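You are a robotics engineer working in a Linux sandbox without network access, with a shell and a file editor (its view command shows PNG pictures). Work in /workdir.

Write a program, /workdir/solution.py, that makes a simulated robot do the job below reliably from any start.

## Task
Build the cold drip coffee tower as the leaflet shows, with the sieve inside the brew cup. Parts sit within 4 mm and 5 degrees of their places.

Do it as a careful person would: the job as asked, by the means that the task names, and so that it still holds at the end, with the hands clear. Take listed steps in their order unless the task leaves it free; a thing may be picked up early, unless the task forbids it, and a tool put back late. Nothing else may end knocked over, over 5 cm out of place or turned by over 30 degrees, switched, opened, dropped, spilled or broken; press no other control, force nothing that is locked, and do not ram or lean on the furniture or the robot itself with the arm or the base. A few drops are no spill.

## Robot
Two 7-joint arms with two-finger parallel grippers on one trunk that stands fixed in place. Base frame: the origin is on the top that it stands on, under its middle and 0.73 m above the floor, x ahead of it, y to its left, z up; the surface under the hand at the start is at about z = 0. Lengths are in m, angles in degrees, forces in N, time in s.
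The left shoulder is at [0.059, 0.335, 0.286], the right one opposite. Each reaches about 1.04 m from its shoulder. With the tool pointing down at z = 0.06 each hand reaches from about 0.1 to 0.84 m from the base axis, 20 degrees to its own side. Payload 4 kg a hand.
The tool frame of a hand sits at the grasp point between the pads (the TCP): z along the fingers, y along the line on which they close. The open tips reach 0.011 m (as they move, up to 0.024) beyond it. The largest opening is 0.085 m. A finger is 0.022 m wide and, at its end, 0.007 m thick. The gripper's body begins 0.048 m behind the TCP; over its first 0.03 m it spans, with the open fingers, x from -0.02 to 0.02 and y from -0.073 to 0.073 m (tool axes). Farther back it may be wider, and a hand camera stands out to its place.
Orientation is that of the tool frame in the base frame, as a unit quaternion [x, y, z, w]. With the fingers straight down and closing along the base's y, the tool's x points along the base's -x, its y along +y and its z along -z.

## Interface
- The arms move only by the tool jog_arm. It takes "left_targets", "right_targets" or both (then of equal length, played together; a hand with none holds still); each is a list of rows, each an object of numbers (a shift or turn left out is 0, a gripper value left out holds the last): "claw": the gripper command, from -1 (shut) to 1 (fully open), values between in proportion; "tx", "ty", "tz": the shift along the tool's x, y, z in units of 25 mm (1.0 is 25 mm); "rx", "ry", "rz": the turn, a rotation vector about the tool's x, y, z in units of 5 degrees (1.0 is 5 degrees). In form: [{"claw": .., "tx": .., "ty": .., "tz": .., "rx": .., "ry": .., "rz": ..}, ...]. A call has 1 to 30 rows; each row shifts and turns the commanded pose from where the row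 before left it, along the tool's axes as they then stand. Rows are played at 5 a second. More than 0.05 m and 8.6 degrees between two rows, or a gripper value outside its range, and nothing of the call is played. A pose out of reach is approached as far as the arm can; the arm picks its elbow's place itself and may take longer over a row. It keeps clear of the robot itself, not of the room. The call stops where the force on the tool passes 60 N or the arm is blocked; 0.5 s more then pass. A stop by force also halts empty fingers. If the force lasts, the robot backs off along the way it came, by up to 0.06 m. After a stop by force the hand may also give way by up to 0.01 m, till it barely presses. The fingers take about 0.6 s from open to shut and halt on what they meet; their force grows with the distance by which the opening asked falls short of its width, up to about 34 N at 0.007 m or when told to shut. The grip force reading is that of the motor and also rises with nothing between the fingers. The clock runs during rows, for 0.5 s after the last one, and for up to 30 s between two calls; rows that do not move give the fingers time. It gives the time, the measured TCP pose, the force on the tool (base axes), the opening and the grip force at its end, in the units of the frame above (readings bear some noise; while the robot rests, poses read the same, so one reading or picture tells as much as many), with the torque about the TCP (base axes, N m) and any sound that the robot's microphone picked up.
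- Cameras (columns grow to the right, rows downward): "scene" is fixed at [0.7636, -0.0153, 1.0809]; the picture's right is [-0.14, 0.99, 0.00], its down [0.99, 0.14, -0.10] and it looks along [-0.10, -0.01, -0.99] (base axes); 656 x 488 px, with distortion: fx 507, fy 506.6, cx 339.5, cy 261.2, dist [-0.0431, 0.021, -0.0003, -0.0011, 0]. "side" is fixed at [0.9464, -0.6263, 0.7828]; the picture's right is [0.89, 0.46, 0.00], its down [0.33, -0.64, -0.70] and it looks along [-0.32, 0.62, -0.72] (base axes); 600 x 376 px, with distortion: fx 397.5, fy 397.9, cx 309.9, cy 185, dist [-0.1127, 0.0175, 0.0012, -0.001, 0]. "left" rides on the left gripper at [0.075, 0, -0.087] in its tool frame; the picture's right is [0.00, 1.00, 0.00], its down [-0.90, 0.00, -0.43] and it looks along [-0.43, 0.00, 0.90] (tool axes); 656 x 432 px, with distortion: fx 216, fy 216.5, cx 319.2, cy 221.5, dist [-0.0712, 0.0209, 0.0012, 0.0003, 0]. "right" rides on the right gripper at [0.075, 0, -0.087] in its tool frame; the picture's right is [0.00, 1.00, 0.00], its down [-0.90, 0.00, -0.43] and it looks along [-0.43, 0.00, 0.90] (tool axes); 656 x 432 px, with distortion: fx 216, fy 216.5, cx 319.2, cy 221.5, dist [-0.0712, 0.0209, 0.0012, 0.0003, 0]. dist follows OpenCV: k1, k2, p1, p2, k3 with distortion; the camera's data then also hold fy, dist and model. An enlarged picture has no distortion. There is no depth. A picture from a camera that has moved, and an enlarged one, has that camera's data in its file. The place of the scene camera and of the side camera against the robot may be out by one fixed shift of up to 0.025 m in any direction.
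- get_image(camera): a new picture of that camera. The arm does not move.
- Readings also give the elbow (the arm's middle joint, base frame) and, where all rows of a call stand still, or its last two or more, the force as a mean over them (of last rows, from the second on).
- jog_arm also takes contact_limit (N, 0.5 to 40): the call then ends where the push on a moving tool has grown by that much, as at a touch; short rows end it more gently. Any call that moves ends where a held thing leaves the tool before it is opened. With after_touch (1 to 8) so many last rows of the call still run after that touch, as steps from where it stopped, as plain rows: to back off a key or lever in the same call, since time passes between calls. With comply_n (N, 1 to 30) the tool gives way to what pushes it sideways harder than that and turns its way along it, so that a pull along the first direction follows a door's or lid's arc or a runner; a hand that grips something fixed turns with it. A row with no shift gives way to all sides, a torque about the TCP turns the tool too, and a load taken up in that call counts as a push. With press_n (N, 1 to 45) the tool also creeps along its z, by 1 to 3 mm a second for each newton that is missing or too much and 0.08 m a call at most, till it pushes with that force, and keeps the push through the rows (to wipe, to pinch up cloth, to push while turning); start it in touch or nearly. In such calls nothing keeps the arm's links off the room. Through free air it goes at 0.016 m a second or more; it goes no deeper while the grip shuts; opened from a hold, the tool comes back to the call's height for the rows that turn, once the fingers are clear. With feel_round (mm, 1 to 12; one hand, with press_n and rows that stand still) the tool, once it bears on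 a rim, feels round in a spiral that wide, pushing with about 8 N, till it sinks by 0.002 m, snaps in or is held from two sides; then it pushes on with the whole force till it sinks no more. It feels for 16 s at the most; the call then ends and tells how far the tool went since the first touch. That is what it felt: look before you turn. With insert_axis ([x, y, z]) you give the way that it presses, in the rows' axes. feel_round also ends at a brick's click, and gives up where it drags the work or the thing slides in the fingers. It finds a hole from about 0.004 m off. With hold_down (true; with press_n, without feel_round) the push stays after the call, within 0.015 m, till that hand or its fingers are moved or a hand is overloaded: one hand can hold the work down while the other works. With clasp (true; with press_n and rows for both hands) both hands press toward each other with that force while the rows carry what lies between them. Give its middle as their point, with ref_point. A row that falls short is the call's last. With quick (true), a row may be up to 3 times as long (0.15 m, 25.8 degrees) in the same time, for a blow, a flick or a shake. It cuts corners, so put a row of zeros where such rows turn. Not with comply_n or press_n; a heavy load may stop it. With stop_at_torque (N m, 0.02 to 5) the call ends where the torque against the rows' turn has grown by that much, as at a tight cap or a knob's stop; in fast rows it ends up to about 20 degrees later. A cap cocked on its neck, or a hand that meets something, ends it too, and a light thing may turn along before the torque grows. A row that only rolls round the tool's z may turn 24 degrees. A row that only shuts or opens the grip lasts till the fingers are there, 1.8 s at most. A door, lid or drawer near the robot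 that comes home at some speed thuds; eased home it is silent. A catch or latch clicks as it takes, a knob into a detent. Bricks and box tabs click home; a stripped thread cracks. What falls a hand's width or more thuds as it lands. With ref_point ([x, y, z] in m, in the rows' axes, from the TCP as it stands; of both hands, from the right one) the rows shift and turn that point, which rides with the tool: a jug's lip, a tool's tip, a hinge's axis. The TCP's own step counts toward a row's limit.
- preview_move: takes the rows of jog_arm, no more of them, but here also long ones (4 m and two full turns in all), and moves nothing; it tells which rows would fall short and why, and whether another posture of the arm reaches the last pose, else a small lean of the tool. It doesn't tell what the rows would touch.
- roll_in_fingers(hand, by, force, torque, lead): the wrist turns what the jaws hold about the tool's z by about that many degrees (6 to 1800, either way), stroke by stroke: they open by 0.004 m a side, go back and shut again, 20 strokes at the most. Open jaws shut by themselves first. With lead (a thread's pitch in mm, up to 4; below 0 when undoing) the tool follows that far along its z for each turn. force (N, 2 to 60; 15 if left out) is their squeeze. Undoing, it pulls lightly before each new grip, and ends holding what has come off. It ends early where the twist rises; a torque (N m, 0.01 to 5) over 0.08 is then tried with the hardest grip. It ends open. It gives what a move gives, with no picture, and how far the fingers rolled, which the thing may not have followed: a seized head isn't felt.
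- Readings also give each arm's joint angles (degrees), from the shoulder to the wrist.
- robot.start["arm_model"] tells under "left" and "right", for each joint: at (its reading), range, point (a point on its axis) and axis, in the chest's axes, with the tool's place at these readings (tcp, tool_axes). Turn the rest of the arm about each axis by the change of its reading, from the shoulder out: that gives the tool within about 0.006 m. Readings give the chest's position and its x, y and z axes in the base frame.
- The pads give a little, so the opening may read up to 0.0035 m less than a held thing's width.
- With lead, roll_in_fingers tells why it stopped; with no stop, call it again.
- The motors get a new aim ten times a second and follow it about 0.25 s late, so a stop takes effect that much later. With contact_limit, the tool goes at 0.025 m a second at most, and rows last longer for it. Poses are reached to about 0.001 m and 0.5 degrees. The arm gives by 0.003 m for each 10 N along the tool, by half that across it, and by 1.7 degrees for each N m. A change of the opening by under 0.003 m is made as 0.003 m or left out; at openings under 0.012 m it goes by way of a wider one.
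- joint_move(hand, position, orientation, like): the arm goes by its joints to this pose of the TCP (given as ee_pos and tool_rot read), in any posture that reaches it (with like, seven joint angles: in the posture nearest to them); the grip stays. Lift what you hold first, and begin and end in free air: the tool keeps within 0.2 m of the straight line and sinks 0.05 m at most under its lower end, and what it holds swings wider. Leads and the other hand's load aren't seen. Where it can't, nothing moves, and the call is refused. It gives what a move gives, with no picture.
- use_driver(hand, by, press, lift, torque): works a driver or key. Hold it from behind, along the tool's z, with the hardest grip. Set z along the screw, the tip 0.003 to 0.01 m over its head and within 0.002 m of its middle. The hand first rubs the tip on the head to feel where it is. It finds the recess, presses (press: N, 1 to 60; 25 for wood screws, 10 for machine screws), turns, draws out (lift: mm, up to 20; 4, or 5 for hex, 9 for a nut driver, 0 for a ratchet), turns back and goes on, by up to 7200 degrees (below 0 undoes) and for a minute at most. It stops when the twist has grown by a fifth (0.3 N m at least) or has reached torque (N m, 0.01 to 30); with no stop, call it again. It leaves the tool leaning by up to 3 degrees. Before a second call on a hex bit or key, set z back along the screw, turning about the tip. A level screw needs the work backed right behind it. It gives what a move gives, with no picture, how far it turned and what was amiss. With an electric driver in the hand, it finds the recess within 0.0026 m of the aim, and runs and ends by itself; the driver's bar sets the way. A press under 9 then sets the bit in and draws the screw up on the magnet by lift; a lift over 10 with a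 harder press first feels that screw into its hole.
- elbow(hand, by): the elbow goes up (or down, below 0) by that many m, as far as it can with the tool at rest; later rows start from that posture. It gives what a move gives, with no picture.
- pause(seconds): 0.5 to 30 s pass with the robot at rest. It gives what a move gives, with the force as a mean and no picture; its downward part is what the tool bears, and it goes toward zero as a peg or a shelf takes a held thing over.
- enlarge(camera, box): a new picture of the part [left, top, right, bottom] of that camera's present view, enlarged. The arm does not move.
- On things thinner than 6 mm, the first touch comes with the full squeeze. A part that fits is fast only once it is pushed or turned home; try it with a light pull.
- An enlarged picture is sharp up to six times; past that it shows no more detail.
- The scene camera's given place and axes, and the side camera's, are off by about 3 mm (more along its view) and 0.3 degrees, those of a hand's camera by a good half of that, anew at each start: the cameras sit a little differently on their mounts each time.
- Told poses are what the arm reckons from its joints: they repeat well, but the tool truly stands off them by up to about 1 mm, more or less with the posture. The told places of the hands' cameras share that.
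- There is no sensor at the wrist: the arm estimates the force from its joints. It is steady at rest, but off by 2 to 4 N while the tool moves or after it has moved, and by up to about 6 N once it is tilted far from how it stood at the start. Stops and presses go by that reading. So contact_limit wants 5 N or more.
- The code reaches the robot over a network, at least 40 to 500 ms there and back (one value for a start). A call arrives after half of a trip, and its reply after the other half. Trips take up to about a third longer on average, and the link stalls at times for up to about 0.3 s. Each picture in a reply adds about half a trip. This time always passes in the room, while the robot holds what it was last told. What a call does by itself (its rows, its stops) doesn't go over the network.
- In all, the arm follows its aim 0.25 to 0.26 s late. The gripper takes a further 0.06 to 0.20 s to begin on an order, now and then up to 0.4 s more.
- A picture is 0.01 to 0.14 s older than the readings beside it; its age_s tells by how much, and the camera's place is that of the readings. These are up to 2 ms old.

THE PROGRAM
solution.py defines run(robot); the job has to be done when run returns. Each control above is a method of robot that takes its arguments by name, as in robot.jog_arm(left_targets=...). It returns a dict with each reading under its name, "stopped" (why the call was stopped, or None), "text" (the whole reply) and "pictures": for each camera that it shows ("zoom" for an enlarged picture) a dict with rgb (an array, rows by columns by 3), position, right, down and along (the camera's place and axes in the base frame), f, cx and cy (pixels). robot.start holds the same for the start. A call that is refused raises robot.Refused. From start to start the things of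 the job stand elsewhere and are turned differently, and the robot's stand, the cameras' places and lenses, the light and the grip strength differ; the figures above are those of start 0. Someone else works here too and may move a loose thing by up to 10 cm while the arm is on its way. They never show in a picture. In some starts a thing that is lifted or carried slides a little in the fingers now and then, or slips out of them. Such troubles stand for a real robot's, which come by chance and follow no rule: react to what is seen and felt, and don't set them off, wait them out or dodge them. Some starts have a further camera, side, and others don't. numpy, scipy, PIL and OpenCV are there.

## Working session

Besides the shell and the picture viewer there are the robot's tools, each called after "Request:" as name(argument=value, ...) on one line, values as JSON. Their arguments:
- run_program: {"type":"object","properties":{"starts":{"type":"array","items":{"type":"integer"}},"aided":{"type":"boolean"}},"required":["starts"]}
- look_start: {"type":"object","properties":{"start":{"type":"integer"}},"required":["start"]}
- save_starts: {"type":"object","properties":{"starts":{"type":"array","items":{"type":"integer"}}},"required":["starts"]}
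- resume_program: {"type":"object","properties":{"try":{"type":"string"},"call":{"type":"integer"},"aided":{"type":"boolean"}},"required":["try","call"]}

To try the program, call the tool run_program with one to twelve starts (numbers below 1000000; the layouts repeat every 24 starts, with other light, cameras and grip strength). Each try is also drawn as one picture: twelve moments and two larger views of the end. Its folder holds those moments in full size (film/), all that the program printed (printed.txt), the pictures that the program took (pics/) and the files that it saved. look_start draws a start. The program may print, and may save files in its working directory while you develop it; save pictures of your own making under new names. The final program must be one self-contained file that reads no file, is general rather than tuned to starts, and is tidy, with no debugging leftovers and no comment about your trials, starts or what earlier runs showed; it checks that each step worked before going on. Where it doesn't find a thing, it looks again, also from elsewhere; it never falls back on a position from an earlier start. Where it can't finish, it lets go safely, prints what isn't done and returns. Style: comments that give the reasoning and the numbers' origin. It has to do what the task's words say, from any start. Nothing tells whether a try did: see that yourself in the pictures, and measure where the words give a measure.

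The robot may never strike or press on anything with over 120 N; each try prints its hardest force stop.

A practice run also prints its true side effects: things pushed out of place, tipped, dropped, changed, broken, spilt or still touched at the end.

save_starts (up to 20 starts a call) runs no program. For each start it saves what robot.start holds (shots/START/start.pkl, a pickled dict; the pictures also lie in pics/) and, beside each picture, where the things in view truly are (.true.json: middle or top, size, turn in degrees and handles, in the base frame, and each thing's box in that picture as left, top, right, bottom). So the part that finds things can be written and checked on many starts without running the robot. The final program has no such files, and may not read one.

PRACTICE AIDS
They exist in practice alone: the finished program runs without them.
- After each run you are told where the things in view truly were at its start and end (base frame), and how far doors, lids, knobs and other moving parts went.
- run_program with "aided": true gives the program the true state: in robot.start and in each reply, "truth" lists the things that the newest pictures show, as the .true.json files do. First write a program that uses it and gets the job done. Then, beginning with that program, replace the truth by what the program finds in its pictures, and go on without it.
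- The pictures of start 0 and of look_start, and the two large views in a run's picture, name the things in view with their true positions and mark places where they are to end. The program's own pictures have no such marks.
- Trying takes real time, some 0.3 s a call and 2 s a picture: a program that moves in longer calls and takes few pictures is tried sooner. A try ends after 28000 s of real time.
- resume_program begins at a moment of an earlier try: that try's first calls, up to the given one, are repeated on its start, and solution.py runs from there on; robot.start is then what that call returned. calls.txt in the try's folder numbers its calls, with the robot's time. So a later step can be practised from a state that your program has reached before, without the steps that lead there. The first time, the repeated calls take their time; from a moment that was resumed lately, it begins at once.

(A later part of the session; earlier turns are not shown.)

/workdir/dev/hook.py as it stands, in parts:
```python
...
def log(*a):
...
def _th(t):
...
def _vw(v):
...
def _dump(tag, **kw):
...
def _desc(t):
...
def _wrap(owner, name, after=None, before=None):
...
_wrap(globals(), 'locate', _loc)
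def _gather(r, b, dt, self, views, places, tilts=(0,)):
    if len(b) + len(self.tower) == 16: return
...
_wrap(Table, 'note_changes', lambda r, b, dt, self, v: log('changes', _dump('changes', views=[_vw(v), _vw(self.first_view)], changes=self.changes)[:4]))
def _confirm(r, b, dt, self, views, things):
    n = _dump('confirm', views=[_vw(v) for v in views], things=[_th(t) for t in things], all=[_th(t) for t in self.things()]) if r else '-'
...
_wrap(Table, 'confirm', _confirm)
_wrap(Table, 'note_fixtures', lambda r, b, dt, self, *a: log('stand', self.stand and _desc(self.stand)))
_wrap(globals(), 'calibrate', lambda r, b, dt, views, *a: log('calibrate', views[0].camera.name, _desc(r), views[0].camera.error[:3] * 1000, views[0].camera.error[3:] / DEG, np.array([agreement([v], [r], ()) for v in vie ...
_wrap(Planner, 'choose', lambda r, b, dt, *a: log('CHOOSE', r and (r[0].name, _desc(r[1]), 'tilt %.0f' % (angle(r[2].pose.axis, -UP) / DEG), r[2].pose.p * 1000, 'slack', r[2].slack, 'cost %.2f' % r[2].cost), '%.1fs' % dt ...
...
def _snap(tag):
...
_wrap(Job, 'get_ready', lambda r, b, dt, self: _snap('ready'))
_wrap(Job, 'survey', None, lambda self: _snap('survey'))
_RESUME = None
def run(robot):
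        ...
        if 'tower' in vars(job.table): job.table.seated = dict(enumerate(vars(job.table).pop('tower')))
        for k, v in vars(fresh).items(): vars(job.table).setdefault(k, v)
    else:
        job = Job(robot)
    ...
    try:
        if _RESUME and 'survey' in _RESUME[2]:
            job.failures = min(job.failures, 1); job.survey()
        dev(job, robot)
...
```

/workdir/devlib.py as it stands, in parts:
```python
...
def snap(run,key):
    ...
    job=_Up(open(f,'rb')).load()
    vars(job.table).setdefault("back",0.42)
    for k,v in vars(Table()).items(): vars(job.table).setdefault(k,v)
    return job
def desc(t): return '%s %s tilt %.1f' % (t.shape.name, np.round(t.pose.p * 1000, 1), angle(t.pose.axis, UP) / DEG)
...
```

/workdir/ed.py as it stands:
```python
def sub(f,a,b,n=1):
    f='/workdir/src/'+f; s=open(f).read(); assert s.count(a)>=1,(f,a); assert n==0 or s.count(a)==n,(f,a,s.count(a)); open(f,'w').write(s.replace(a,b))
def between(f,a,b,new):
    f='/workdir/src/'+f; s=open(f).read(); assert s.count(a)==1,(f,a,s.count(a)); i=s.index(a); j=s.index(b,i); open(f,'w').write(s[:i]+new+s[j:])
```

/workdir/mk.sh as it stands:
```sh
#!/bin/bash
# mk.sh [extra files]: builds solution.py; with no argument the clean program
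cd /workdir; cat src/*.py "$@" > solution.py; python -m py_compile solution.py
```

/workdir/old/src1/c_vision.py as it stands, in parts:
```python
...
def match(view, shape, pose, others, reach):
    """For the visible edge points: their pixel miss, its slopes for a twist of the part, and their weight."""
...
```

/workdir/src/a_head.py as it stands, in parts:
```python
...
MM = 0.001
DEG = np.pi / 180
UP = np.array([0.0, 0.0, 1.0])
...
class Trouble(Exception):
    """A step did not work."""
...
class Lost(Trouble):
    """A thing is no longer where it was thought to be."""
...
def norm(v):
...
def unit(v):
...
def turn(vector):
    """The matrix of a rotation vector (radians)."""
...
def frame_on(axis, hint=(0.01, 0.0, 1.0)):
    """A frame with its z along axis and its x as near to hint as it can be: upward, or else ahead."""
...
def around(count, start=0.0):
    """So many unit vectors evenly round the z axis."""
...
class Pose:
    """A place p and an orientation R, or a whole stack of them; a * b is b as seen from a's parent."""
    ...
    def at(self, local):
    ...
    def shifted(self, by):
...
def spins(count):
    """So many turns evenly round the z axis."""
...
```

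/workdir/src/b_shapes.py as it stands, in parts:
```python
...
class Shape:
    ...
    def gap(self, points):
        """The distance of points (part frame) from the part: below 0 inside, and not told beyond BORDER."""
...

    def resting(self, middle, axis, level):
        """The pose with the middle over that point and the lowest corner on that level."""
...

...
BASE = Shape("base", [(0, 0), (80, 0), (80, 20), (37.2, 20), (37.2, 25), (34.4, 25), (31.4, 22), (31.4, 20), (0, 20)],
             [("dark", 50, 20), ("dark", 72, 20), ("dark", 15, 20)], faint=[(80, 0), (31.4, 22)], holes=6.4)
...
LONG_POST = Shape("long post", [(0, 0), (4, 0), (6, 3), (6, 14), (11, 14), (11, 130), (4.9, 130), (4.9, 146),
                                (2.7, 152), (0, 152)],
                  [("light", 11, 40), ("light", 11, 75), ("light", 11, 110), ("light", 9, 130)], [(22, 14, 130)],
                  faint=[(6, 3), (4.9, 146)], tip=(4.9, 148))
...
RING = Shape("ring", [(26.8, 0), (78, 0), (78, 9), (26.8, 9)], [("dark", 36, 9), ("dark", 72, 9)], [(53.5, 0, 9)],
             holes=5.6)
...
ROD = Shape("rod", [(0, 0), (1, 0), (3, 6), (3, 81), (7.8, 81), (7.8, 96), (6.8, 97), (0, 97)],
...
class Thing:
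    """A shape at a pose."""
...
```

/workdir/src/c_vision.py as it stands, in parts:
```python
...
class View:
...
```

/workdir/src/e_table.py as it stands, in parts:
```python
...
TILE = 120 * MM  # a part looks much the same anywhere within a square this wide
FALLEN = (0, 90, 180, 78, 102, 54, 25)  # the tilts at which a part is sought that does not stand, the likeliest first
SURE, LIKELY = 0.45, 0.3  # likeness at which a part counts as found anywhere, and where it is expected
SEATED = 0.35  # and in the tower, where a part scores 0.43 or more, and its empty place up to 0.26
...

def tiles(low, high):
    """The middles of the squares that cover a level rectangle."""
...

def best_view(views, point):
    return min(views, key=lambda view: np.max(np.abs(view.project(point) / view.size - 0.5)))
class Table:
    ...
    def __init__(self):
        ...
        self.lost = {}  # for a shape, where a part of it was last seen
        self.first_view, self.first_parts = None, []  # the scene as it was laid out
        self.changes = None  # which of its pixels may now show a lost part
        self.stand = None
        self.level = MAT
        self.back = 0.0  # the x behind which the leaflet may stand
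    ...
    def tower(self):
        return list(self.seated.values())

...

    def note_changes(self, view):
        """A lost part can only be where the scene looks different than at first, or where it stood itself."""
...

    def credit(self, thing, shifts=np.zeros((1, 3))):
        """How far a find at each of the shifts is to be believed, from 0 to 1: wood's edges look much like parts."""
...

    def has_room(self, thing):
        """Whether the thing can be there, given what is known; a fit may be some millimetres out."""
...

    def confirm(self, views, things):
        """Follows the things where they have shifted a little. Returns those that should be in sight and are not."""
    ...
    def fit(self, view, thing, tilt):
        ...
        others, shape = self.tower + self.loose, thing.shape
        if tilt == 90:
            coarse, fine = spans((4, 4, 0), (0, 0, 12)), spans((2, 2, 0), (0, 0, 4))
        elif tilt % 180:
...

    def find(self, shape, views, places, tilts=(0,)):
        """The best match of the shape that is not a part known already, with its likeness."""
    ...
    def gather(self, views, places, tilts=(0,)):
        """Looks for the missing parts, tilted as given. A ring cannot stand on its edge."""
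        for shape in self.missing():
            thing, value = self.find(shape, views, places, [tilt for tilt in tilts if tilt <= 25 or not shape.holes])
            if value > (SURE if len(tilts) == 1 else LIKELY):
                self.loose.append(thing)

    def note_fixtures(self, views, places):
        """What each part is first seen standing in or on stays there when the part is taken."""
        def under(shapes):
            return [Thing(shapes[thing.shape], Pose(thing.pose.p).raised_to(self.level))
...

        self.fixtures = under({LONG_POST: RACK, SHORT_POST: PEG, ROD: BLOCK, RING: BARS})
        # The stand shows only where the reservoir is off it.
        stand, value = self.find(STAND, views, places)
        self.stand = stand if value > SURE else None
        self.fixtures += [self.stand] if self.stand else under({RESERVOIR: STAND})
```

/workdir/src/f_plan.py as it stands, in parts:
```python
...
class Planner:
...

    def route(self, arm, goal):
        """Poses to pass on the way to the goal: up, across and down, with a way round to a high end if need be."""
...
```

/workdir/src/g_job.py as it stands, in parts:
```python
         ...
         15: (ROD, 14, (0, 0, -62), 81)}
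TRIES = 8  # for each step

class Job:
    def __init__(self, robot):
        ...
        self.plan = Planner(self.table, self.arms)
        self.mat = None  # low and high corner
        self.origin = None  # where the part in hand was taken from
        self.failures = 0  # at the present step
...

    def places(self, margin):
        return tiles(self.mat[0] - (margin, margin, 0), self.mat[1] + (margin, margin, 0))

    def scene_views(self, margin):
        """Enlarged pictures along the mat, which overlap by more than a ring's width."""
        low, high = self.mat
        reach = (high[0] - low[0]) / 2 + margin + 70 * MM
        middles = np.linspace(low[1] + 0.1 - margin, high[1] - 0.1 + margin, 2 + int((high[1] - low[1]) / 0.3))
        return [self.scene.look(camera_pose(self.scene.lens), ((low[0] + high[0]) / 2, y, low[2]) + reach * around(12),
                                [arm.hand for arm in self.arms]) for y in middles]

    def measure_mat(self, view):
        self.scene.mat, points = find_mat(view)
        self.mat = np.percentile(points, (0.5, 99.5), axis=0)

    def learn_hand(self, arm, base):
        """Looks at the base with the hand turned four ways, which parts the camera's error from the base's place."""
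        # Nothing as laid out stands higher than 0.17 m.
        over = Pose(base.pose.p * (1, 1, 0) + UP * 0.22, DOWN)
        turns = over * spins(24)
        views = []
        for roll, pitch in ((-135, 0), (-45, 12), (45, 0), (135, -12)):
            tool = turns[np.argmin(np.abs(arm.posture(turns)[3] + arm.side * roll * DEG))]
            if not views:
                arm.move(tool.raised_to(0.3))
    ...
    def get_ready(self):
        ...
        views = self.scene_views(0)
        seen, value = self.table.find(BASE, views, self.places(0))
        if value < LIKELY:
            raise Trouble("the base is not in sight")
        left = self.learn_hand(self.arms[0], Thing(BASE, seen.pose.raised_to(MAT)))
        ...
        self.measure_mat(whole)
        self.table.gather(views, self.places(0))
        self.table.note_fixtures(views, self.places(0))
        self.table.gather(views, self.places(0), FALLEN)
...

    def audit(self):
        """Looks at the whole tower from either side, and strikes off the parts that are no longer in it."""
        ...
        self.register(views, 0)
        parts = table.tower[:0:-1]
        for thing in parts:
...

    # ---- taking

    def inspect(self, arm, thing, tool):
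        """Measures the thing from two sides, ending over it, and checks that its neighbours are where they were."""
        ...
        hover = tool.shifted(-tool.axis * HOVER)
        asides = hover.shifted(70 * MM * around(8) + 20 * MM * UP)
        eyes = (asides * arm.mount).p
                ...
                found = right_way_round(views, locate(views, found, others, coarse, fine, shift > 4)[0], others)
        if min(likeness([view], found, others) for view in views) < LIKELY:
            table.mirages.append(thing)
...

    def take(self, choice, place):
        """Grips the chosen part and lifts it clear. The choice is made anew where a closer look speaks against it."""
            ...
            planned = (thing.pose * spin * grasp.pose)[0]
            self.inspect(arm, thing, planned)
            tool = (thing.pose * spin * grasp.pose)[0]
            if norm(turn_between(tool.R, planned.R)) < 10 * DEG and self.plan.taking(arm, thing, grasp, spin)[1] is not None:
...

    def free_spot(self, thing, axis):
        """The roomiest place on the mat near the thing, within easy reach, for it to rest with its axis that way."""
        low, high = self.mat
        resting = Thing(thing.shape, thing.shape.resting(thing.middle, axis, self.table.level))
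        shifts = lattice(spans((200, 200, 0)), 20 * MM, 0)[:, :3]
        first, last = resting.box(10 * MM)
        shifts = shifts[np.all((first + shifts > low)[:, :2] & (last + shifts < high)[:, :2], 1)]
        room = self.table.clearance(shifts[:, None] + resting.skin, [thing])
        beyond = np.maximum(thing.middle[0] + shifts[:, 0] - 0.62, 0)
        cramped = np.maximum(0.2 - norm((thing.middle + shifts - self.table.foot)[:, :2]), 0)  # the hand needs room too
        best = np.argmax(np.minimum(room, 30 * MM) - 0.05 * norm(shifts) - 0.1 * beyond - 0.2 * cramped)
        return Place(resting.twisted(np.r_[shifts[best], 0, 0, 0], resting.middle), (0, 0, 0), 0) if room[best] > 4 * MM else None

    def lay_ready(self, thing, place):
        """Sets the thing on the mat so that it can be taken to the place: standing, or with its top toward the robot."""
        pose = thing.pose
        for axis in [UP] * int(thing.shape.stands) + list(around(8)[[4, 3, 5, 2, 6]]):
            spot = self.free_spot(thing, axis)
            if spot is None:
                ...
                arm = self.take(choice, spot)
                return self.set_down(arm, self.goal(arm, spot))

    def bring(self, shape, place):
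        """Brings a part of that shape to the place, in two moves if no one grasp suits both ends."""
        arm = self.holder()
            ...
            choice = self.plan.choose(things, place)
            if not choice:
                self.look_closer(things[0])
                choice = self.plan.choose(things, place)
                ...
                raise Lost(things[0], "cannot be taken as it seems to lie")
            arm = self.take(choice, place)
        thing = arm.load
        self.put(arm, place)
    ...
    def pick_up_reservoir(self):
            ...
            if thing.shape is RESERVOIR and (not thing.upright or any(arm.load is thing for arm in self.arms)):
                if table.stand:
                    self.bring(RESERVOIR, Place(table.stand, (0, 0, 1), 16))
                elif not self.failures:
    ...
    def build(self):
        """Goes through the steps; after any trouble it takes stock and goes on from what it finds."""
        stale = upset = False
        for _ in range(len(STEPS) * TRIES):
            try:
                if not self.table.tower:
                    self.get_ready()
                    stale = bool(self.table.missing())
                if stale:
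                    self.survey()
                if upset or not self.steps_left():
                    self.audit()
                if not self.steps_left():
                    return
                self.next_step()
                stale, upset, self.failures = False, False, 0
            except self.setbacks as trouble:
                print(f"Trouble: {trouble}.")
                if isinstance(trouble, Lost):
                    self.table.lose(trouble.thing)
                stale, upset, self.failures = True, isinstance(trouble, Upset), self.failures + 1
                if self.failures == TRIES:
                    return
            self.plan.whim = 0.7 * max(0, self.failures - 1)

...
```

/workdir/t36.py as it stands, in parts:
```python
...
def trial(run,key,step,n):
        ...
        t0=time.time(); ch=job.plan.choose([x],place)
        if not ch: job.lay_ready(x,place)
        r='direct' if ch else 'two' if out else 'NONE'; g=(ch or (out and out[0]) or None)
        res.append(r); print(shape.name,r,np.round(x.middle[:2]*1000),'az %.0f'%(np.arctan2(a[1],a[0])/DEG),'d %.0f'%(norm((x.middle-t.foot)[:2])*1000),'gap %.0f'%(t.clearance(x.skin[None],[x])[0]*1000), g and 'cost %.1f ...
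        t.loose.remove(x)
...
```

```bash
cd /workdir && cat > e1.py <<'EOF'
from ed import *
# ================= table
sub('e_table.py','''FALLEN = (0, 90, 180, 78, 102, 54, 25)  # the tilts at which a part is sought that does not stand, the likeliest first
''','''STRAY = 0.1  # how far beyond the mat a missing part is sought
''')
sub('e_table.py','''        self.first_view, self.first_parts = None, []  # the scene as it was laid out
        self.changes = None  # which of its pixels may now show a lost part
        self.stand = None
''','''        self.last_view, self.last_parts = None, []  # the scene when all parts were last accounted for
        self.changes = None  # which of its pixels may now show a lost part
        self.stand = None
        self.mat = None  # low and high corner
''')
sub('e_table.py','return list(self.seated.values())','return [self.seated[step] for step in sorted(self.seated)]')
between('e_table.py','    def note_changes(','    def credit(','''    def places(self, margin):
        """The middles of the tiles that cover the mat and a margin round it."""
        low, high = self.mat
        counts = np.ceil(((high - low)[:2] + 2 * margin) / TILE).astype(int)
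        lines = [(a + b) / 2 + TILE * (np.arange(count) - (count - 1) / 2) for a, b, count in zip(low, high, counts)]
        return [np.array([x, y, low[2]]) for x in lines[0] for y in lines[1]]

    def remember(self, view):
        self.last_view, self.last_parts = view, [Thing(part.shape, part.pose) for part in self.loose]

    def changes_in(self, view):
        """A lost part can only be where the scene looks different than it last did, or where it was itself."""
        if self.last_view is None:
            return None
        # In the blurred root of the brightness the grain stays under 0.02, and the glass of the carafe makes 0.04.
        exposure = np.median(self.last_view.tone / view.tone, (0, 1))
        difference = np.abs(cv2.GaussianBlur(view.tone * exposure - self.last_view.tone, (0, 0), 0.8)).max(2)
        changes = (difference > 0.03).astype(np.uint8)
        for part in self.last_parts:
            if part.shape in self.missing() and not any(map(part.matches, self.tower + self.loose)):
                cv2.fillConvexPoly(changes, cv2.convexHull(view.project(part.skin).astype(np.int32)), 1)
        return changes

''')
sub('e_table.py','self.first_view','self.last_view',0)
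between('e_table.py','def tiles(','def best_view(','')
between('e_table.py','    def has_room(','    def confirm(','''    def awkwardness(self, points):
        """How far the points lie from where the hand has room: off the tower and the leaflet, within reach, on the mat."""
        cramped = np.maximum(0.2 - norm((points - self.foot)[..., :2]), 0)
        astray = norm((points - np.clip(points, *self.mat))[..., :2])
        return 2 * cramped + np.maximum(np.abs(points[..., 0] - self.foot[0]) - 0.07, 0) + 10 * astray

    def has_room(self, thing, *without):
        """Whether the thing can be there, given what is known; a fit may be some millimetres out."""
        skin = thing.skin
        # A part may stand in a fixture or lie on one, and the leaflet is full of pictures of the parts.
        others = [other for other in self.things(*without) if thing.shape is STAND or other not in self.fixtures]
        if not -8 * MM < skin[:, 2].min() - self.level < 25 * MM or self.off_leaflet(thing.middle) < 0:
            return False
        return all(np.mean(other.gap(skin) < 1 * MM) < 0.15 and other.gap(thing.middle) > -3 * MM
                   and norm(other.middle - thing.middle) > 15 * MM for other in others)

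''')
sub('e_table.py','        if tilt == 90:\n','        if tilt == shape.lies:\n')
between('e_table.py','    def find(self','    def note_fixtures','''    def find(self, shape, views, places, fallen=False):
        """The matches of the shape that are not parts known already, each with its likeness, the best first."""
        tilts = {0: 1.0}  # and how far each is believed; the steep ones are for a part that leans on something
        if fallen:
            tilts.update({25: 0.8} if shape.holes else {**dict.fromkeys((25, 54, 78, 102, 180), 0.8), shape.lies: 1.0})
        found = []
        for tilt, belief in tilts.items():
            tried = []
            for _, thing, view in self.guesses(shape, views, places, tilt * DEG):
                if any(map(thing.matches, tried)) or not self.has_room(thing):
                    continue
                tried.append(thing)
                thing = self.fit(view, thing, tilt)
                value = likeness([view], thing, self.tower + self.loose) * self.credit(thing)[0] * belief
                if self.has_room(thing):
                    found.append((thing, value * 0.7 ** sum(map(thing.matches, self.mirages))))
                if len(tried) == 6:
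                    break
        return sorted(found, key=lambda match: -match[1])

    def find_standing(self, shape, views, least=SURE):
        """The best match of the shape upright on the mat, if it is good enough."""
        return next((thing for thing, value in self.find(shape, views, self.places(0)) if value > least), None)

''')
between('e_table.py','    def note_fixtures','        def under(','''    def gather(self, views):
        """Finds the parts as they are laid out. What each stands in or on stays there when the part is taken."""
''')
sub('e_table.py','''        self.fixtures = under({LONG_POST''','''        for shape in self.missing():
            self.loose += filter(None, [self.find_standing(shape, views)])
        self.fixtures = under({LONG_POST''')
sub('e_table.py','''        stand, value = self.find(STAND, views, places)
        self.stand = stand if value > SURE else None
''','''        self.stand = self.find_standing(STAND, views)
''')
# ================= planner
sub('f_plan.py','''    def route(self, arm, goal):''','''    def shoving(self, thing):
        """The arm, and two poses between which its shut fingers push the thing into the open; None if there is no way."""
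        table, skin, best, limit = self.table, hand_skin(0), None, np.inf
        leans = turn(np.concatenate([lean * DEG * around(8) for lean in (8, 22, 40)]))
        # A lying part only goes straight when it is pushed along its axis or square to it.
        for heading in frame_on(UP, thing.pose.axis) @ spins(12 if thing.upright else 4).R:
            way, R = heading[:, 0], (leans[:, None] @ heading @ spins(4).R @ DOWN).reshape(-1, 3, 3)
            behind = thing.middle + way * (np.min((thing.skin - thing.middle) @ way) - 14 * MM)
            tools = Pose(behind - R[..., 2] * fingertip(0), R)
            tools = tools.shifted(np.outer(table.level + 2 * MM - tools.at(skin)[..., 2].min(1), UP))
            tools = tools[thing.gap(tools.at(skin)).min(1) > 2 * MM]
            for push, arm in itertools.product(np.outer((50 * MM, 90 * MM), way), self.arms):
                room = table.clearance(np.linspace(push / 6, push, 6)[:, None] + thing.skin, [thing])
                cost = 40 * table.awkwardness(thing.middle + push) + 100 * max(30 * MM - room[-1], 0)
                if room.min() > 0 and len(tools.p):
                    ways = [share * push - back * tools.axis for share in (0, 0.5, 1) for back in (0, HOVER)]
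                    effort, index = self.easiest(arm, tools, ways, skin, thing, 10 * MM, limit - cost)
                    if index is not None:
                        limit, best = cost + effort, (arm, tools[index], tools[index].shifted(push))
        return best

    def route(self, arm, goal):''')
# ================= job
sub('g_job.py','''        self.mat = None  # low and high corner
''','')
between('g_job.py','    def places(self, margin):','    def scene_views','')
sub('g_job.py','low, high = self.mat\n','low, high = self.table.mat\n',0)
sub('g_job.py','self.mat = np.percentile','self.table.mat = np.percentile')
sub('g_job.py','''        seen, value = self.table.find(BASE, views, self.places(0))
        if value < LIKELY:
''','''        seen = self.table.find_standing(BASE, views, LIKELY)
        if not seen:
''')
between('g_job.py','        self.table.gather(views, self.places(0))\n','    def audit(','''        self.table.gather(views)

    def survey(self):
        """Checks the tower and the loose parts from above, and searches for any part that is missing."""
        table = self.table
        for arm in self.arms:
            self.park(arm)
        views, whole = self.scene_views(STRAY), self.scene.look(camera_pose(self.scene.lens))
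        for thing in table.confirm(views, [thing for thing in table.loose if all(arm.load is not thing for arm in self.arms)]):
            table.lose(thing)
        view = best_view(views, table.tower[0].middle)
        if agreement([view], table.tower, table.loose) < LIKELY:
            moved = spun([view], search([view], table.tower, (), spans((110, 110, 0))), ())
            if agreement([view], moved, table.loose) > LIKELY:
                table.move_tower(moved, True)
        for shape in table.missing():
            self.seek(shape, views, whole)
        if not table.missing():
            table.remember(whole)

    def outlooks(self, shape, views, whole):
        """Views, and places in them, to seek a part in: where the scene has changed, then all along the mat by hand."""
        table = self.table
        table.changes = table.changes_in(whole)
        yield views, table.places(STRAY)
        table.changes = None
        low, high = table.mat
        stations = [np.array([(low[0] + high[0]) / 2, y, table.level]) for y in np.linspace(low[1] + 0.05, high[1] - 0.05, 5)]
        for centre in sorted(stations, key=lambda centre: norm(centre - table.lost.get(shape, table.foot))):
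            arm = self.free_arm(centre)
            self.go(arm, self.plan.vantage(arm, centre, centre + 0.42 * UP + 0.12 * around(8), np.zeros(8)), 25 * MM)
            yield [arm.look(centre + 0.3 * around(12))], [place for place in table.places(STRAY) if abs(place[1] - centre[1]) < 0.16]

    def seek(self, shape, views, whole):
        """Looks for a missing part. A match counts only once a hand has seen it from close by and from two sides."""
        for outlook in self.outlooks(shape, views, whole):
            tried = []
            for thing, value in self.table.find(shape, *outlook, fallen=True):
                if value > LIKELY and len(tried) < 3 and not any(map(thing.matches, tried)):
                    tried.append(Thing(shape, thing.pose))
                    self.table.loose.append(thing)
                    if self.verify(thing):
                        return
                    self.table.loose.remove(thing)

''')
between('g_job.py','        parts = table.tower[:0:-1]','    # ---- taking','''        before = len(table.tower)
        for thing in table.tower[:0:-1]:
            others = table.things(thing)
            if sum(len(view.marks([thing], others, 5)[0]) for view in views) < 40:  # the sieve, for one, is hidden
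                continue
            # Shade takes the colour out of steel and china, so clear edges count by themselves.
            found, value = locate(views, thing, others, spans((2, 2, 0)), leeway(thing, (1, 1, 1), 1), count=1)
            if value < 0.55 and likeness(views, found, others) < SEATED:
                table.lose(thing)
            elif thing.shape is RING:  # all that is under it is caged in by its posts
                break
        if len(table.tower) < before:
            raise Trouble("parts have come off the tower")

''')
between('g_job.py','    def inspect(self','        asides = hover','''    def inspect(self, arm, thing, hover):
        """Measures the thing from two sides, ending at that pose of the tool. Tells how like its shape it looks."""
        table = self.table
''')
between('g_job.py','        if min(likeness([view], found, others) for view in views) < LIKELY:','    def take(','''            tilt = thing.shape.lies * DEG
            axis = unit(found.pose.axis * (1, 1, 0)) * np.sin(tilt) + UP * np.cos(tilt)
            flat = Thing(thing.shape, thing.shape.resting(found.middle, axis, table.level))
            flat, value = locate(views, flat, others, spans((5, 5, 0), (0, 0, 4)), spans((2, 2, 0), (0, 0, 2)))
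            found = flat if value > agreement(views, [found], others) - 0.05 else found
        values = [likeness([view], found, others) for view in views]
        if min(values) < LIKELY or not table.has_room(found, thing):
            table.mirages.append(thing)
            raise Lost(thing, "is not where it was seen")
        thing.pose = found.pose
        return np.mean(values)

    def free_arm(self, point):
        """The arm on that side, unless it holds something. The other one is taken out of its way."""
        arm = min(self.arms, key=lambda arm: (bool(arm.load), -arm.side * point[1]))
        self.park(self.plan.other(arm))
        return arm

    def verify(self, thing):
        """Measures the thing from close by. Tells whether it is surely there."""
        arm = self.free_arm(thing.middle)
        eyes = thing.middle + np.concatenate([height * UP + 0.06 * around(8) for height in (0.24, 0.32, 0.4)])
        try:
            return self.inspect(arm, thing, self.plan.vantage(arm, thing.middle, eyes, 5 * eyes[:, 2])) > SURE
        except Upset:
            raise
        except Trouble:
            return False

    def check_neighbours(self, arm, thing):
        near = [other for other in self.table.loose if other is not thing and norm(other.middle - thing.middle) < 0.19]
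        if near and self.failures < 3:
            for other in self.table.confirm([arm.look(np.concatenate([other.surroundings(15 * MM) for other in near]))], near):
                raise Lost(other, "has been moved")

''')
sub('g_job.py','''            self.inspect(arm, thing, planned)
''','''            self.inspect(arm, thing, planned.shifted(-planned.axis * HOVER))
            self.check_neighbours(arm, thing)
''')
between('g_job.py','    def free_spot(','    def lay_ready(','''    def free_spot(self, thing, axis):
        """The roomiest place on the mat near the thing, within easy reach, for it to rest with its axis that way."""
        low, high = self.table.mat
        resting = Thing(thing.shape, thing.shape.resting(thing.middle, axis, self.table.level))
        shifts = lattice(spans((200, 200, 0)), 20 * MM, 0)[:, :3]
        first, last = resting.box(10 * MM)
        shifts = shifts[np.all((first + shifts > low)[:, :2] & (last + shifts < high)[:, :2], 1)]
        room = self.table.clearance(shifts[:, None] + resting.skin, [thing])
        best = np.argmax(np.minimum(room, 30 * MM) - 0.05 * norm(shifts) - 0.1 * self.table.awkwardness(thing.middle + shifts))
        return Place(resting.twisted(np.r_[shifts[best], 0, 0, 0], resting.middle), (0, 0, 0), 0) if room[best] > 4 * MM else None

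''')
sub('g_job.py','''    def bring(self, shape, place):
        """Brings a part of that shape to the place, in two moves if no one grasp suits both ends."""''','''    def shove(self, thing):
        """Pushes a part that no grasp gets at into the open."""
        plan = self.plan.shoving(thing)
        if plan:
            arm, start, end = plan
            self.park(self.plan.other(arm))
            arm.grip(0)
            self.go(arm, start.shifted(-start.axis * HOVER))
            arm.move(start.shifted(-start.axis * 40 * MM), 15 * MM, 1 * MM)
            if arm.feel(start, 4 * MM) < 3 * MM:
                arm.feel(end, 4 * MM)
            arm.move(arm.pose.shifted(-arm.pose.axis * HOVER), 10 * MM)

    def bring(self, shape, place):
        """Brings a part of that shape to the place, in two moves if no one grasp suits both ends."""''')
between('g_job.py','''            if not choice:
                self.look_closer(things[0])''','            arm = self.take(choice, place)\n        thing = arm.load','''            if not choice and self.verify(things[0]):
                choice = self.plan.choose(things, place)
                if not choice and not self.lay_ready(things[0], place):
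                    self.shove(things[0])
                elif not choice:
                    choice = self.plan.choose(things, place)
            if not choice:
                raise Lost(things[0], "could not be taken as it lay")
''')
sub('g_job.py','''        """Sets the thing on the mat so that it can be taken to the place: standing, or with its top toward the robot."""''',
'''        """Sets the thing on the mat so that it can be taken to the place, if there is a way. Tells whether it has."""''')
sub('g_job.py','''        for axis in [UP] * int(thing.shape.stands) + list(around(8)[[4, 3, 5, 2, 6]]):
''','''        # It is to stand, or else to lie with its top toward the robot.
        for axis in [UP] * int(thing.shape.stands) + [thing.shape.lying(way) for way in around(8)[[4, 3, 5, 2, 6]]]:
''')
sub('g_job.py','''                return self.set_down(arm, self.goal(arm, spot))
''','''                self.set_down(arm, self.goal(arm, spot))
                return True
        return False
''')
sub('g_job.py','''            tilt = thing.shape.lies * DEG
            axis = unit(found.pose.axis * (1, 1, 0)) * np.sin(tilt) + UP * np.cos(tilt)
            flat = Thing(thing.shape, thing.shape.resting(found.middle, axis, table.level))
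''','''            flat = Thing(thing.shape, thing.shape.resting(found.middle, thing.shape.lying(found.pose.axis), table.level))
''')
sub('b_shapes.py','''    def resting(self, middle''','''    def lying(self, way):
        """Its axis when it lies on its side with its top that way."""
        return unit(way * (1, 1, 0)) * np.sin(self.lies * DEG) + UP * np.cos(self.lies * DEG)

    def resting(self, middle''')
sub('g_job.py','                if table.stand:\n','                if table.stand and self.verify(table.stand):\n')
between('g_job.py','        stale = upset = False','            except self.setbacks as trouble:\n                print(f"Trouble: {trouble}.")\n                if isinstance','''        upset = False
        for _ in range(len(STEPS) * TRIES):
            try:
                if not self.table.tower:
                    self.get_ready()
                self.survey()
                if upset or not self.steps_left():
                    self.audit()
                if not self.steps_left():
                    return
                self.next_step()
                upset, self.failures = False, 0
''')
sub('g_job.py','stale, upset, self.failures = True, isinstance(trouble, Upset), self.failures + 1','upset, self.failures = isinstance(trouble, Upset), self.failures + 1')
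sub('g_job.py','"""Goes through the steps; after any trouble it takes stock and goes on from what it finds."""','"""Takes stock and does the next step, over and over; so after any trouble it goes on from what it finds."""')
EOF
python e1.py && ./mk.sh && grep -n "look_closer\|FALLEN\|first_view\|self\.mat\b\|self.places\|tiles(" src/*.py
```

```text
src/c_vision.py:16:        self.mat = None
src/e_table.py:30:        self.mat = None  # low and high corner
src/e_table.py:60:        low, high = self.mat
src/e_table.py:121:        astray = norm((points - np.clip(points, *self.mat))[..., :2])
src/e_table.py:216:        return next((thing for thing, value in self.find(shape, views, self.places(0)) if value > least), None)
```

```bash
cd /workdir && cat > e1.py <<'EOF'
from ed import *
sub('e_table.py','''        # A part may stand in a fixture or lie on one, and the leaflet is full of pictures of the parts.
''','''        # A part may stand in a fixture, and the leaflet is full of pictures of the parts.
''')
sub('e_table.py','''        if not -8 * MM < skin[:, 2].min() - self.level < 25 * MM or self.off_leaflet(thing.middle) < 0:
            return False
        return all(np.mean(other.gap(skin) < 1 * MM) < 0.15 and other.gap(thing.middle) > -3 * MM
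                   and norm(other.middle - thing.middle) > 15 * MM for other in others)
''','''        return self.off_leaflet(thing.middle) > 0 and all(
            np.mean(other.gap(skin) < 1 * MM) < 0.15 and other.gap(thing.middle) > -3 * MM
            and norm(other.middle - thing.middle) > 15 * MM for other in others)
''')
sub('g_job.py','''        if min(values) < LIKELY or not table.has_room(found, thing):
''','''        borne = -8 * MM < found.skin[:, 2].min() - table.level < 25 * MM  # by the mat, a fixture or the base
        if min(values) < LIKELY or not borne or not table.has_room(found, thing):
''')
between('g_job.py','''            if not choice and self.verify(things[0]):''','            arm = self.take(choice, place)\n        thing = arm.load','''            if not choice:
                if not self.verify(things[0]):
                    raise Lost(things[0], "is not where it was seen")
                choice = self.plan.choose(things, place)
            if not choice:
                if not self.lay_ready(things[0], place):
                    self.shove(things[0])
                raise Trouble(f"the {shape.name} could not be taken as it lay")
''')
sub('g_job.py','''        """Brings a part of that shape to the place, in two moves if no one grasp suits both ends."""''','''        """Brings a part of that shape to the place. If no one grasp suits both ends, it only makes it ready for that."""''')
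sub('g_job.py','''            arm.move(arm.pose.shifted(-arm.pose.axis * HOVER), 10 * MM)
''','''            arm.move(arm.pose.shifted(-arm.pose.axis * HOVER), 10 * MM)
            raise Lost(thing, "had to be pushed into the open")
''')
sub('g_job.py','''                if table.stand and self.verify(table.stand):
''','''                if table.stand:
                    self.verify(table.stand)
''')
sub('g_job.py','TRIES = 8 ','TRIES = 10 ')
sub('g_job.py','self.plan.whim = 0.7 * max(0, self.failures - 1)','self.plan.whim = 0.7 * np.clip(self.failures - 1, 0, 4)')
s=open('/workdir/dev/hook.py').read()
a=s.index('def _gather('); b=s.index('def _confirm(')
s=s[:a]+'''def _find(r, b, dt, self, shape, views, places, fallen=False):
    if not fallen: return
    n = _dump('find_' + shape.name, views=[_vw(v) for v in views], places=places, tower=[_th(t) for t in self.tower], fixtures=[_th(t) for t in self.fixtures], loose=[_th(t) for t in self.loose], level=self.level, truth=_S['truth'], changes=self.changes)
    log('FIND', n[:4], shape.name, '%.1fs' % dt, views[0].camera.name, 'changes', self.changes is not None and int(self.changes.sum()))
    for t, v in r[:5]: log('     ', _desc(t), '%.2f' % v, 'credit', self.credit(t))
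_wrap(Table, 'find', _find)
_wrap(Table, 'gather', lambda r, b, dt, self, views: (log('gather %.1fs' % dt, 'missing', [s.name for s in self.missing()], 'stand', self.stand and _desc(self.stand)), [log('   ', _desc(t), '%.2f' % likeness([best_view(views, t.middle)], t, self.things(t))) for t in self.loose]))
_wrap(Job, 'verify', lambda r, b, dt, self, t: log('  VERIFY', r, _desc(t)))
_wrap(Job, 'inspect', lambda r, b, dt, self, arm, t, h: log('  inspected', _desc(t), '%.2f' % r))
_wrap(Planner, 'shoving', lambda r, b, dt, self, t: log('SHOVE', _desc(t), r and (r[0].name, r[1].at(UP * fingertip(0)) * 1000, (r[2].p - r[1].p) * 1000, r[1].axis), '%.1fs' % dt))
'''+s[b:]
s=s.replace('''_wrap(Table, 'note_fixtures', lambda r, b, dt, self, *a: log('stand', self.stand and _desc(self.stand)))\n''','')
s=s.replace('''_wrap(Job, 'survey', None, lambda self: _snap('survey'))''','''_wrap(Job, 'survey', None, lambda self: self.failures and _snap('survey'))''')
s=s.replace('''        for k, v in vars(fresh).items(): vars(job.table).setdefault(k, v)
''','''        if 'mat' in vars(job): job.table.mat = vars(job).pop('mat'); job.table.last_view, job.table.last_parts = job.table.first_view, job.table.first_parts
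        for k, v in vars(fresh).items(): vars(job.table).setdefault(k, v)
''')
s=s.replace('''job.failures = min(job.failures, 1); job.survey()''','''job.failures = min(job.failures, 1)''')
open('/workdir/dev/hook.py','w').write(s)
s=open('/workdir/devlib.py').read()
s=s.replace('''    vars(job.table).setdefault("back",0.42)
''','''    vars(job.table).setdefault("back",0.42)
    if 'mat' in vars(job): job.table.mat = vars(job).pop('mat'); job.table.last_view, job.table.last_parts = job.table.first_view, job.table.first_parts
''')
open('/workdir/devlib.py','w').write(s)
s=open('/workdir/t36.py').read()
s=s.replace('job.mat','t.mat').replace("        if not ch: job.lay_ready(x,place)\n","        sh=None\n        if not ch and not job.lay_ready(x,place): sh=job.plan.shoving(x)\n").replace("else 'NONE'","else 'shove' if sh else 'NONE'").replace("'%.0fs'%","sh and (sh[0].name,np.round((sh[2].p-sh[1].p)*1000),np.round(sh[1].axis,2)),'%.0fs'%")
open('/workdir/t36.py','w').write(s)
EOF
python e1.py && ./mk.sh dev/hook.py && (OMP_NUM_THREADS=1 timeout 560 python t36.py 20 026_start107,step14,15  > /tmp/a.txt 2>&1 &) ; OMP_NUM_THREADS=1 timeout 560 python t36.py 20 026_start111,step14,15 > /tmp/b.txt 2>&1; sleep 15; cat /tmp/a.txt /tmp/b.txt
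```

```text
rod NONE [677.  86.] az 164 d 127 gap 1 None None 21s
rod shove [671.  84.] az 105 d 122 gap 12 None ('right', array([-13.,  48.,   0.]), array([ 0.  ,  0.64, -0.77])) 21s
rod direct [690. 213.] az -110 d 197 gap 23 cost 8.2 w 16 None 2s
rod two [716.  82.] az -25 d 166 gap 11 cost 11.2 w 6 None 5s
rod shove [640. 123.] az -37 d 102 gap 10 None ('left', array([ 72., -54.,   0.]), array([-0.  , -0.64, -0.77])) 17s
rod NONE [673. 116.] az -90 d 130 gap 4 None None 19s
rod shove [676.  40.] az -27 d 131 gap 4 None ('right', array([22., 45.,  0.]), array([ 0.  ,  0.64, -0.77])) 17s
rod direct [693. 174.] az 42 d 173 gap 16 cost 8.2 w 16 None 1s
rod direct [677.  99.] az -35 d 129 gap 13 cost 8.2 w 16 None 2s
rod two [662.  83.] az 103 d 113 gap 20 cost 7.8 w 16 None 14s
rod NONE [661.  58.] az -125 d 112 gap 10 None None 18s
rod direct [506. -28.] az 180 d 112 gap 21 cost 6.4 w 16 None 2s
rod two [630. 156.] az 118 d 114 gap 26 cost 7.4 w 16 None 4s
rod NONE [635.  25.] az 30 d 98 gap 4 None None 16s
rod two [704.  62.] az -37 d 155 gap 27 cost 11.2 w 6 None 12s
rod two [679. -18.] az 51 d 160 gap 50 cost 7.4 w 16 None 4s
rod two [694. 186.] az -119 d 182 gap 7 cost 11.5 w 6 None 4s
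rod shove [654.  96.] az 77 d 106 gap 11 None ('left', array([-11., -49.,   0.]), array([-0.  , -0.64, -0.77])) 15s
rod NONE [656.  73.] az 87 d 106 gap 15 None None 14s
rod direct [663. 153.] az 37 d 137 gap 9 cost 8.2 w 16 None 1s
## 026_start107 rod {'two': 6, 'direct': 5, 'NONE': 5, 'shove': 4}
rod NONE [677.  36.] az 164 d 127 gap 1 None None 20s
rod shove [671.  34.] az 105 d 122 gap 13 None ('right', array([-13.,  48.,   0.]), array([ 0.  ,  0.64, -0.77])) 21s
rod direct [690. 163.] az -110 d 197 gap 24 cost 8.2 w 16 None 2s
rod shove [716.  31.] az -25 d 167 gap 11 None ('right', array([-38., -82.,   0.]), array([ 0.  ,  0.64, -0.77])) 18s
rod shove [640.  72.] az -37 d 102 gap 10 None ('left', array([ 72., -54.,   0.]), array([-0.  , -0.64, -0.77])) 18s
rod NONE [673.  66.] az -90 d 130 gap 5 None None 21s
rod shove [676. -10.] az -27 d 131 gap 4 None ('right', array([22., 45.,  0.]), array([ 0.  ,  0.64, -0.77])) 17s
rod direct [693. 123.] az 42 d 173 gap 16 cost 8.2 w 16 None 1s
rod shove [677.  48.] az -35 d 129 gap 14 None ('right', array([-41.,  29.,   0.]), array([ 0.  ,  0.64, -0.77])) 18s
rod two [662.  32.] az 103 d 113 gap 21 cost 7.8 w 16 None 15s
rod NONE [661.   8.] az -125 d 112 gap 10 None None 15s
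rod two [506. -78.] az 180 d 112 gap 20 cost 7.4 w 16 None 4s
rod two [630. 105.] az 118 d 114 gap 27 cost 7.4 w 16 None 4s
rod NONE [635. -25.] az 30 d 99 gap 3 None None 16s
rod shove [704.  11.] az -37 d 155 gap 27 None ('right', array([-54., -72.,   0.]), array([ 0.  ,  0.64, -0.77])) 13s
rod direct [679. -69.] az 51 d 160 gap 50 cost 8.2 w 16 None 1s
rod two [693. 136.] az -119 d 181 gap 8 cost 11.5 w 6 None 4s
rod shove [654.  45.] az 77 d 106 gap 12 None ('left', array([-11., -49.,   0.]), array([-0.  , -0.64, -0.77])) 14s
rod NONE [656.  22.] az 87 d 107 gap 16 None None 14s
rod direct [663. 102.] az 37 d 137 gap 9 cost 8.2 w 16 None 1s
## 026_start111 rod {'NONE': 5, 'shove': 7, 'direct': 4, 'two': 4}
```

```bash
cd /workdir && cat > e1.py <<'EOF'
from ed import *
sub('f_plan.py','lean * DEG * around(8) for lean in (8, 22, 40)]','lean * DEG * around(12) for lean in (10, 25, 40, 55)]')
sub('f_plan.py','np.outer((50 * MM, 90 * MM), way)','np.outer((30, 60, 90), way) * MM')
EOF
python e1.py && cat > t42.py <<'EOF'
from devlib import *
job=snap('026_start107','step14'); t=job.table; shape=ROD
thing=[x for x in t.loose if x.shape is shape][0]; t.loose.remove(thing)
for c,az in (((677,86),164),((673,116),-90),((661,58),-125),((635,25),30),((656,73),87),((505,215),-147),((671,84),105),((640,123),-37)):
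    x=Thing(shape,shape.resting(np.r_[c,0]*MM,shape.lying(around(1,az*DEG)[0]),t.level)); t.loose.append(x)
    t0=time.time(); sh=job.plan.shoving(x)
    rooms=[round(float(t.clearance(np.linspace(p/6,p,6)[:,None]+x.skin,[x]).min()*1000)) for p in around(4,az*DEG)*0.03]
    print(c,az,sh and (sh[0].name,np.round((sh[2].p-sh[1].p)*1000),np.round(sh[1].axis,2)),'rooms',rooms,'%.0fs'%(time.time()-t0)); t.loose.remove(x)
EOF
python t42.py
```

```text
(677, 86) 164 None rooms [-10, -8, 6, -7] 0s
(673, 116) -90 ('right', array([ 0., 30.,  0.]), array([ 0.  ,  0.82, -0.57])) rooms [4, -9, 4, 7] 1s
(661, 58) -125 None rooms [15, 11, -7, -10] 0s
(635, 25) 30 ('right', array([78., 45.,  0.]), array([ 0.  ,  0.82, -0.57])) rooms [5, -9, 4, 9] 0s
(656, 73) 87 ('right', array([ 3., 60.,  0.]), array([ 0.  ,  0.82, -0.57])) rooms [14, -7, 16, -12] 0s
(505, 215) -147 None rooms [-1, 5, -5, -7] 0s
(671, 84) 105 ('right', array([-16.,  58.,   0.]), array([ 0.  ,  0.82, -0.57])) rooms [13, 3, 12, -13] 1s
(640, 123) -37 ('left', array([ 72., -54.,   0.]), array([-0.  , -0.82, -0.57])) rooms [10, -13, 10, -9] 0s
```

```bash
cd /workdir && ls && wc -l src/*.py && cat mk.sh res.py ed.py && cat src/a_head.py
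```

```text
__pycache__
bench.py
cal9.pkl
dev
devlib.py
drift.py
e1.py
ed.py
fitm.py
meas1.py
mk.sh
mont.py
old
pics
res.py
runs
shots
showpk.py
sl.py
sm.py
solution.py
src
start0
sum.py
sum2.py
sz.py
t1.py
t10.py
t11.py
t12.py
t13.py
t14.py
t15.py
t16.py
t17.py
t18.py
t19.py
t2.py
t20.py
t21.py
t22.py
t23.py
t24.py
t25.py
t26.py
t27.py
t28.py
t29.py
t3.py
t30.py
t31.py
t32.py
t33.py
t34.py
t35.py
t36.py
t37.py
t38.py
t39.py
t4.py
t40.py
t41.py
t42.py
t5.py
t6.py
t7.py
t8.py
t9.py
   123 src/a_head.py
   196 src/b_shapes.py
   399 src/c_vision.py
   205 src/d_arm.py
   230 src/e_table.py
   219 src/f_plan.py
   571 src/g_job.py
  1943 total
#!/bin/bash
# mk.sh [extra files]: builds solution.py; with no argument the clean program
cd /workdir; cat src/*.py "$@" > solution.py; python -m py_compile solution.py
# res.py RUN call : builds a dev solution.py that resumes from that snapshot
import sys,glob,base64,zlib,os
f=glob.glob(f'/workdir/runs/{sys.argv[1]}/s{int(sys.argv[2]):04d}_*.pkl')[0]
open('/workdir/dev/resume.py','w').write('_RESUME = (%d, %r, %r)\n'%(int(sys.argv[2]),base64.b64encode(zlib.compress(open(f,'rb').read())),os.path.basename(f)))
os.system('/workdir/mk.sh dev/hook.py dev/resume.py '+' '.join(sys.argv[3:])); print(f)
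def sub(f,a,b,n=1):
    f='/workdir/src/'+f; s=open(f).read(); assert s.count(a)>=1,(f,a); assert n==0 or s.count(a)==n,(f,a,s.count(a)); open(f,'w').write(s.replace(a,b))
def between(f,a,b,new):
    f='/workdir/src/'+f; s=open(f).read(); assert s.count(a)==1,(f,a,s.count(a)); i=s.index(a); j=s.index(b,i); open(f,'w').write(s[:i]+new+s[j:])
"""Builds the cold drip coffee tower."""
import contextlib
import functools
import itertools

import cv2
import numpy as np
from scipy.spatial.transform import Rotation

MM = 0.001
DEG = np.pi / 180
UP = np.array([0.0, 0.0, 1.0])
HANDS = ("left", "right")


class Trouble(Exception):
    """A step did not work."""


class Upset(Trouble):
    """Something has happened that may have harmed the tower."""


class Lost(Trouble):
    """A thing is no longer where it was thought to be."""

    def __init__(self, thing, why):
        super().__init__(f"the {thing.shape.name} {why}")
        self.thing = thing


# ---------------------------------------------------------------- geometry

def norm(v):
    return np.linalg.norm(v, axis=-1)


def dot(a, b):
    return np.sum(a * b, -1)


def unit(v):
    v = np.asarray(v, float)
    return v / np.maximum(norm(v), 1e-12)[..., None]


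def turn(vector):
    """The matrix of a rotation vector (radians)."""
    return Rotation.from_rotvec(vector).as_matrix()


def turn_between(a, b):
    """The rotation vector, in the axes of a, that takes orientation a to b."""
    return Rotation.from_matrix(np.swapaxes(a, -1, -2) @ b).as_rotvec()


def angle(a, b):
    return np.arccos(np.clip(dot(unit(a), unit(b)), -1, 1))


def swing(a, b):
    """The shortest rotation vector that takes direction a to b."""
    return unit(np.cross(a, b)) * angle(a, b)


def frame_on(axis, hint=(0.01, 0.0, 1.0)):
    """A frame with its z along axis and its x as near to hint as it can be: upward, or else ahead."""
    z = unit(axis)
    x = np.asarray(hint, float) - z * (z @ hint)
    x = unit(x if norm(x) > 1e-3 else np.cross(z, (0.3, 0.9, 0.1)))
    return np.stack([x, np.cross(z, x), z], 1)


def around(count, start=0.0):
    """So many unit vectors evenly round the z axis."""
    t = start + np.arange(count) * 2 * np.pi / count
    return np.stack([np.cos(t), np.sin(t), 0 * t], 1)


class Pose:
    """A place p and an orientation R, or a whole stack of them; a * b is b as seen from a's parent."""

    def __init__(self, p, R=np.eye(3)):
        p, R = np.array(p, float), np.array(R, float)
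        stack = np.broadcast_shapes(p.shape[:-1], R.shape[:-2])
        self.p, self.R = np.broadcast_to(p, stack + (3,)), np.broadcast_to(R, stack + (3, 3))

    def __mul__(self, other):
        return Pose(self.p + np.einsum("...ij,...j->...i", self.R, other.p), self.R @ other.R)

    def __getitem__(self, index):
        return Pose(self.p[index], self.R[index])

    @property
    def axis(self):
        return self.R[..., 2]

    def inverse(self):
        return Pose(-self.R.T @ self.p, self.R.T)

    def at(self, local):
        return np.asarray(local) @ np.swapaxes(self.R, -1, -2) + (self.p if self.p.ndim == 1 else self.p[:, None])

    def local(self, points):
        return (np.asarray(points) - self.p) @ self.R

    def shifted(self, by):
        return Pose(self.p + by, self.R)

    def raised_to(self, z):
        return self.shifted(UP * (z - self.p[2]))

    def twisted(self, twist, about):
        """Turned about that point by the rotation vector twist[3:], then shifted by twist[:3]."""
        R = turn(twist[3:])
        return Pose(about + R @ (self.p - about) + twist[:3], R @ self.R)


def spins(count):
    """So many turns evenly round the z axis."""
    return Pose(np.zeros(3), turn(np.outer(np.arange(count) * 2 * np.pi / count, UP)))
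```

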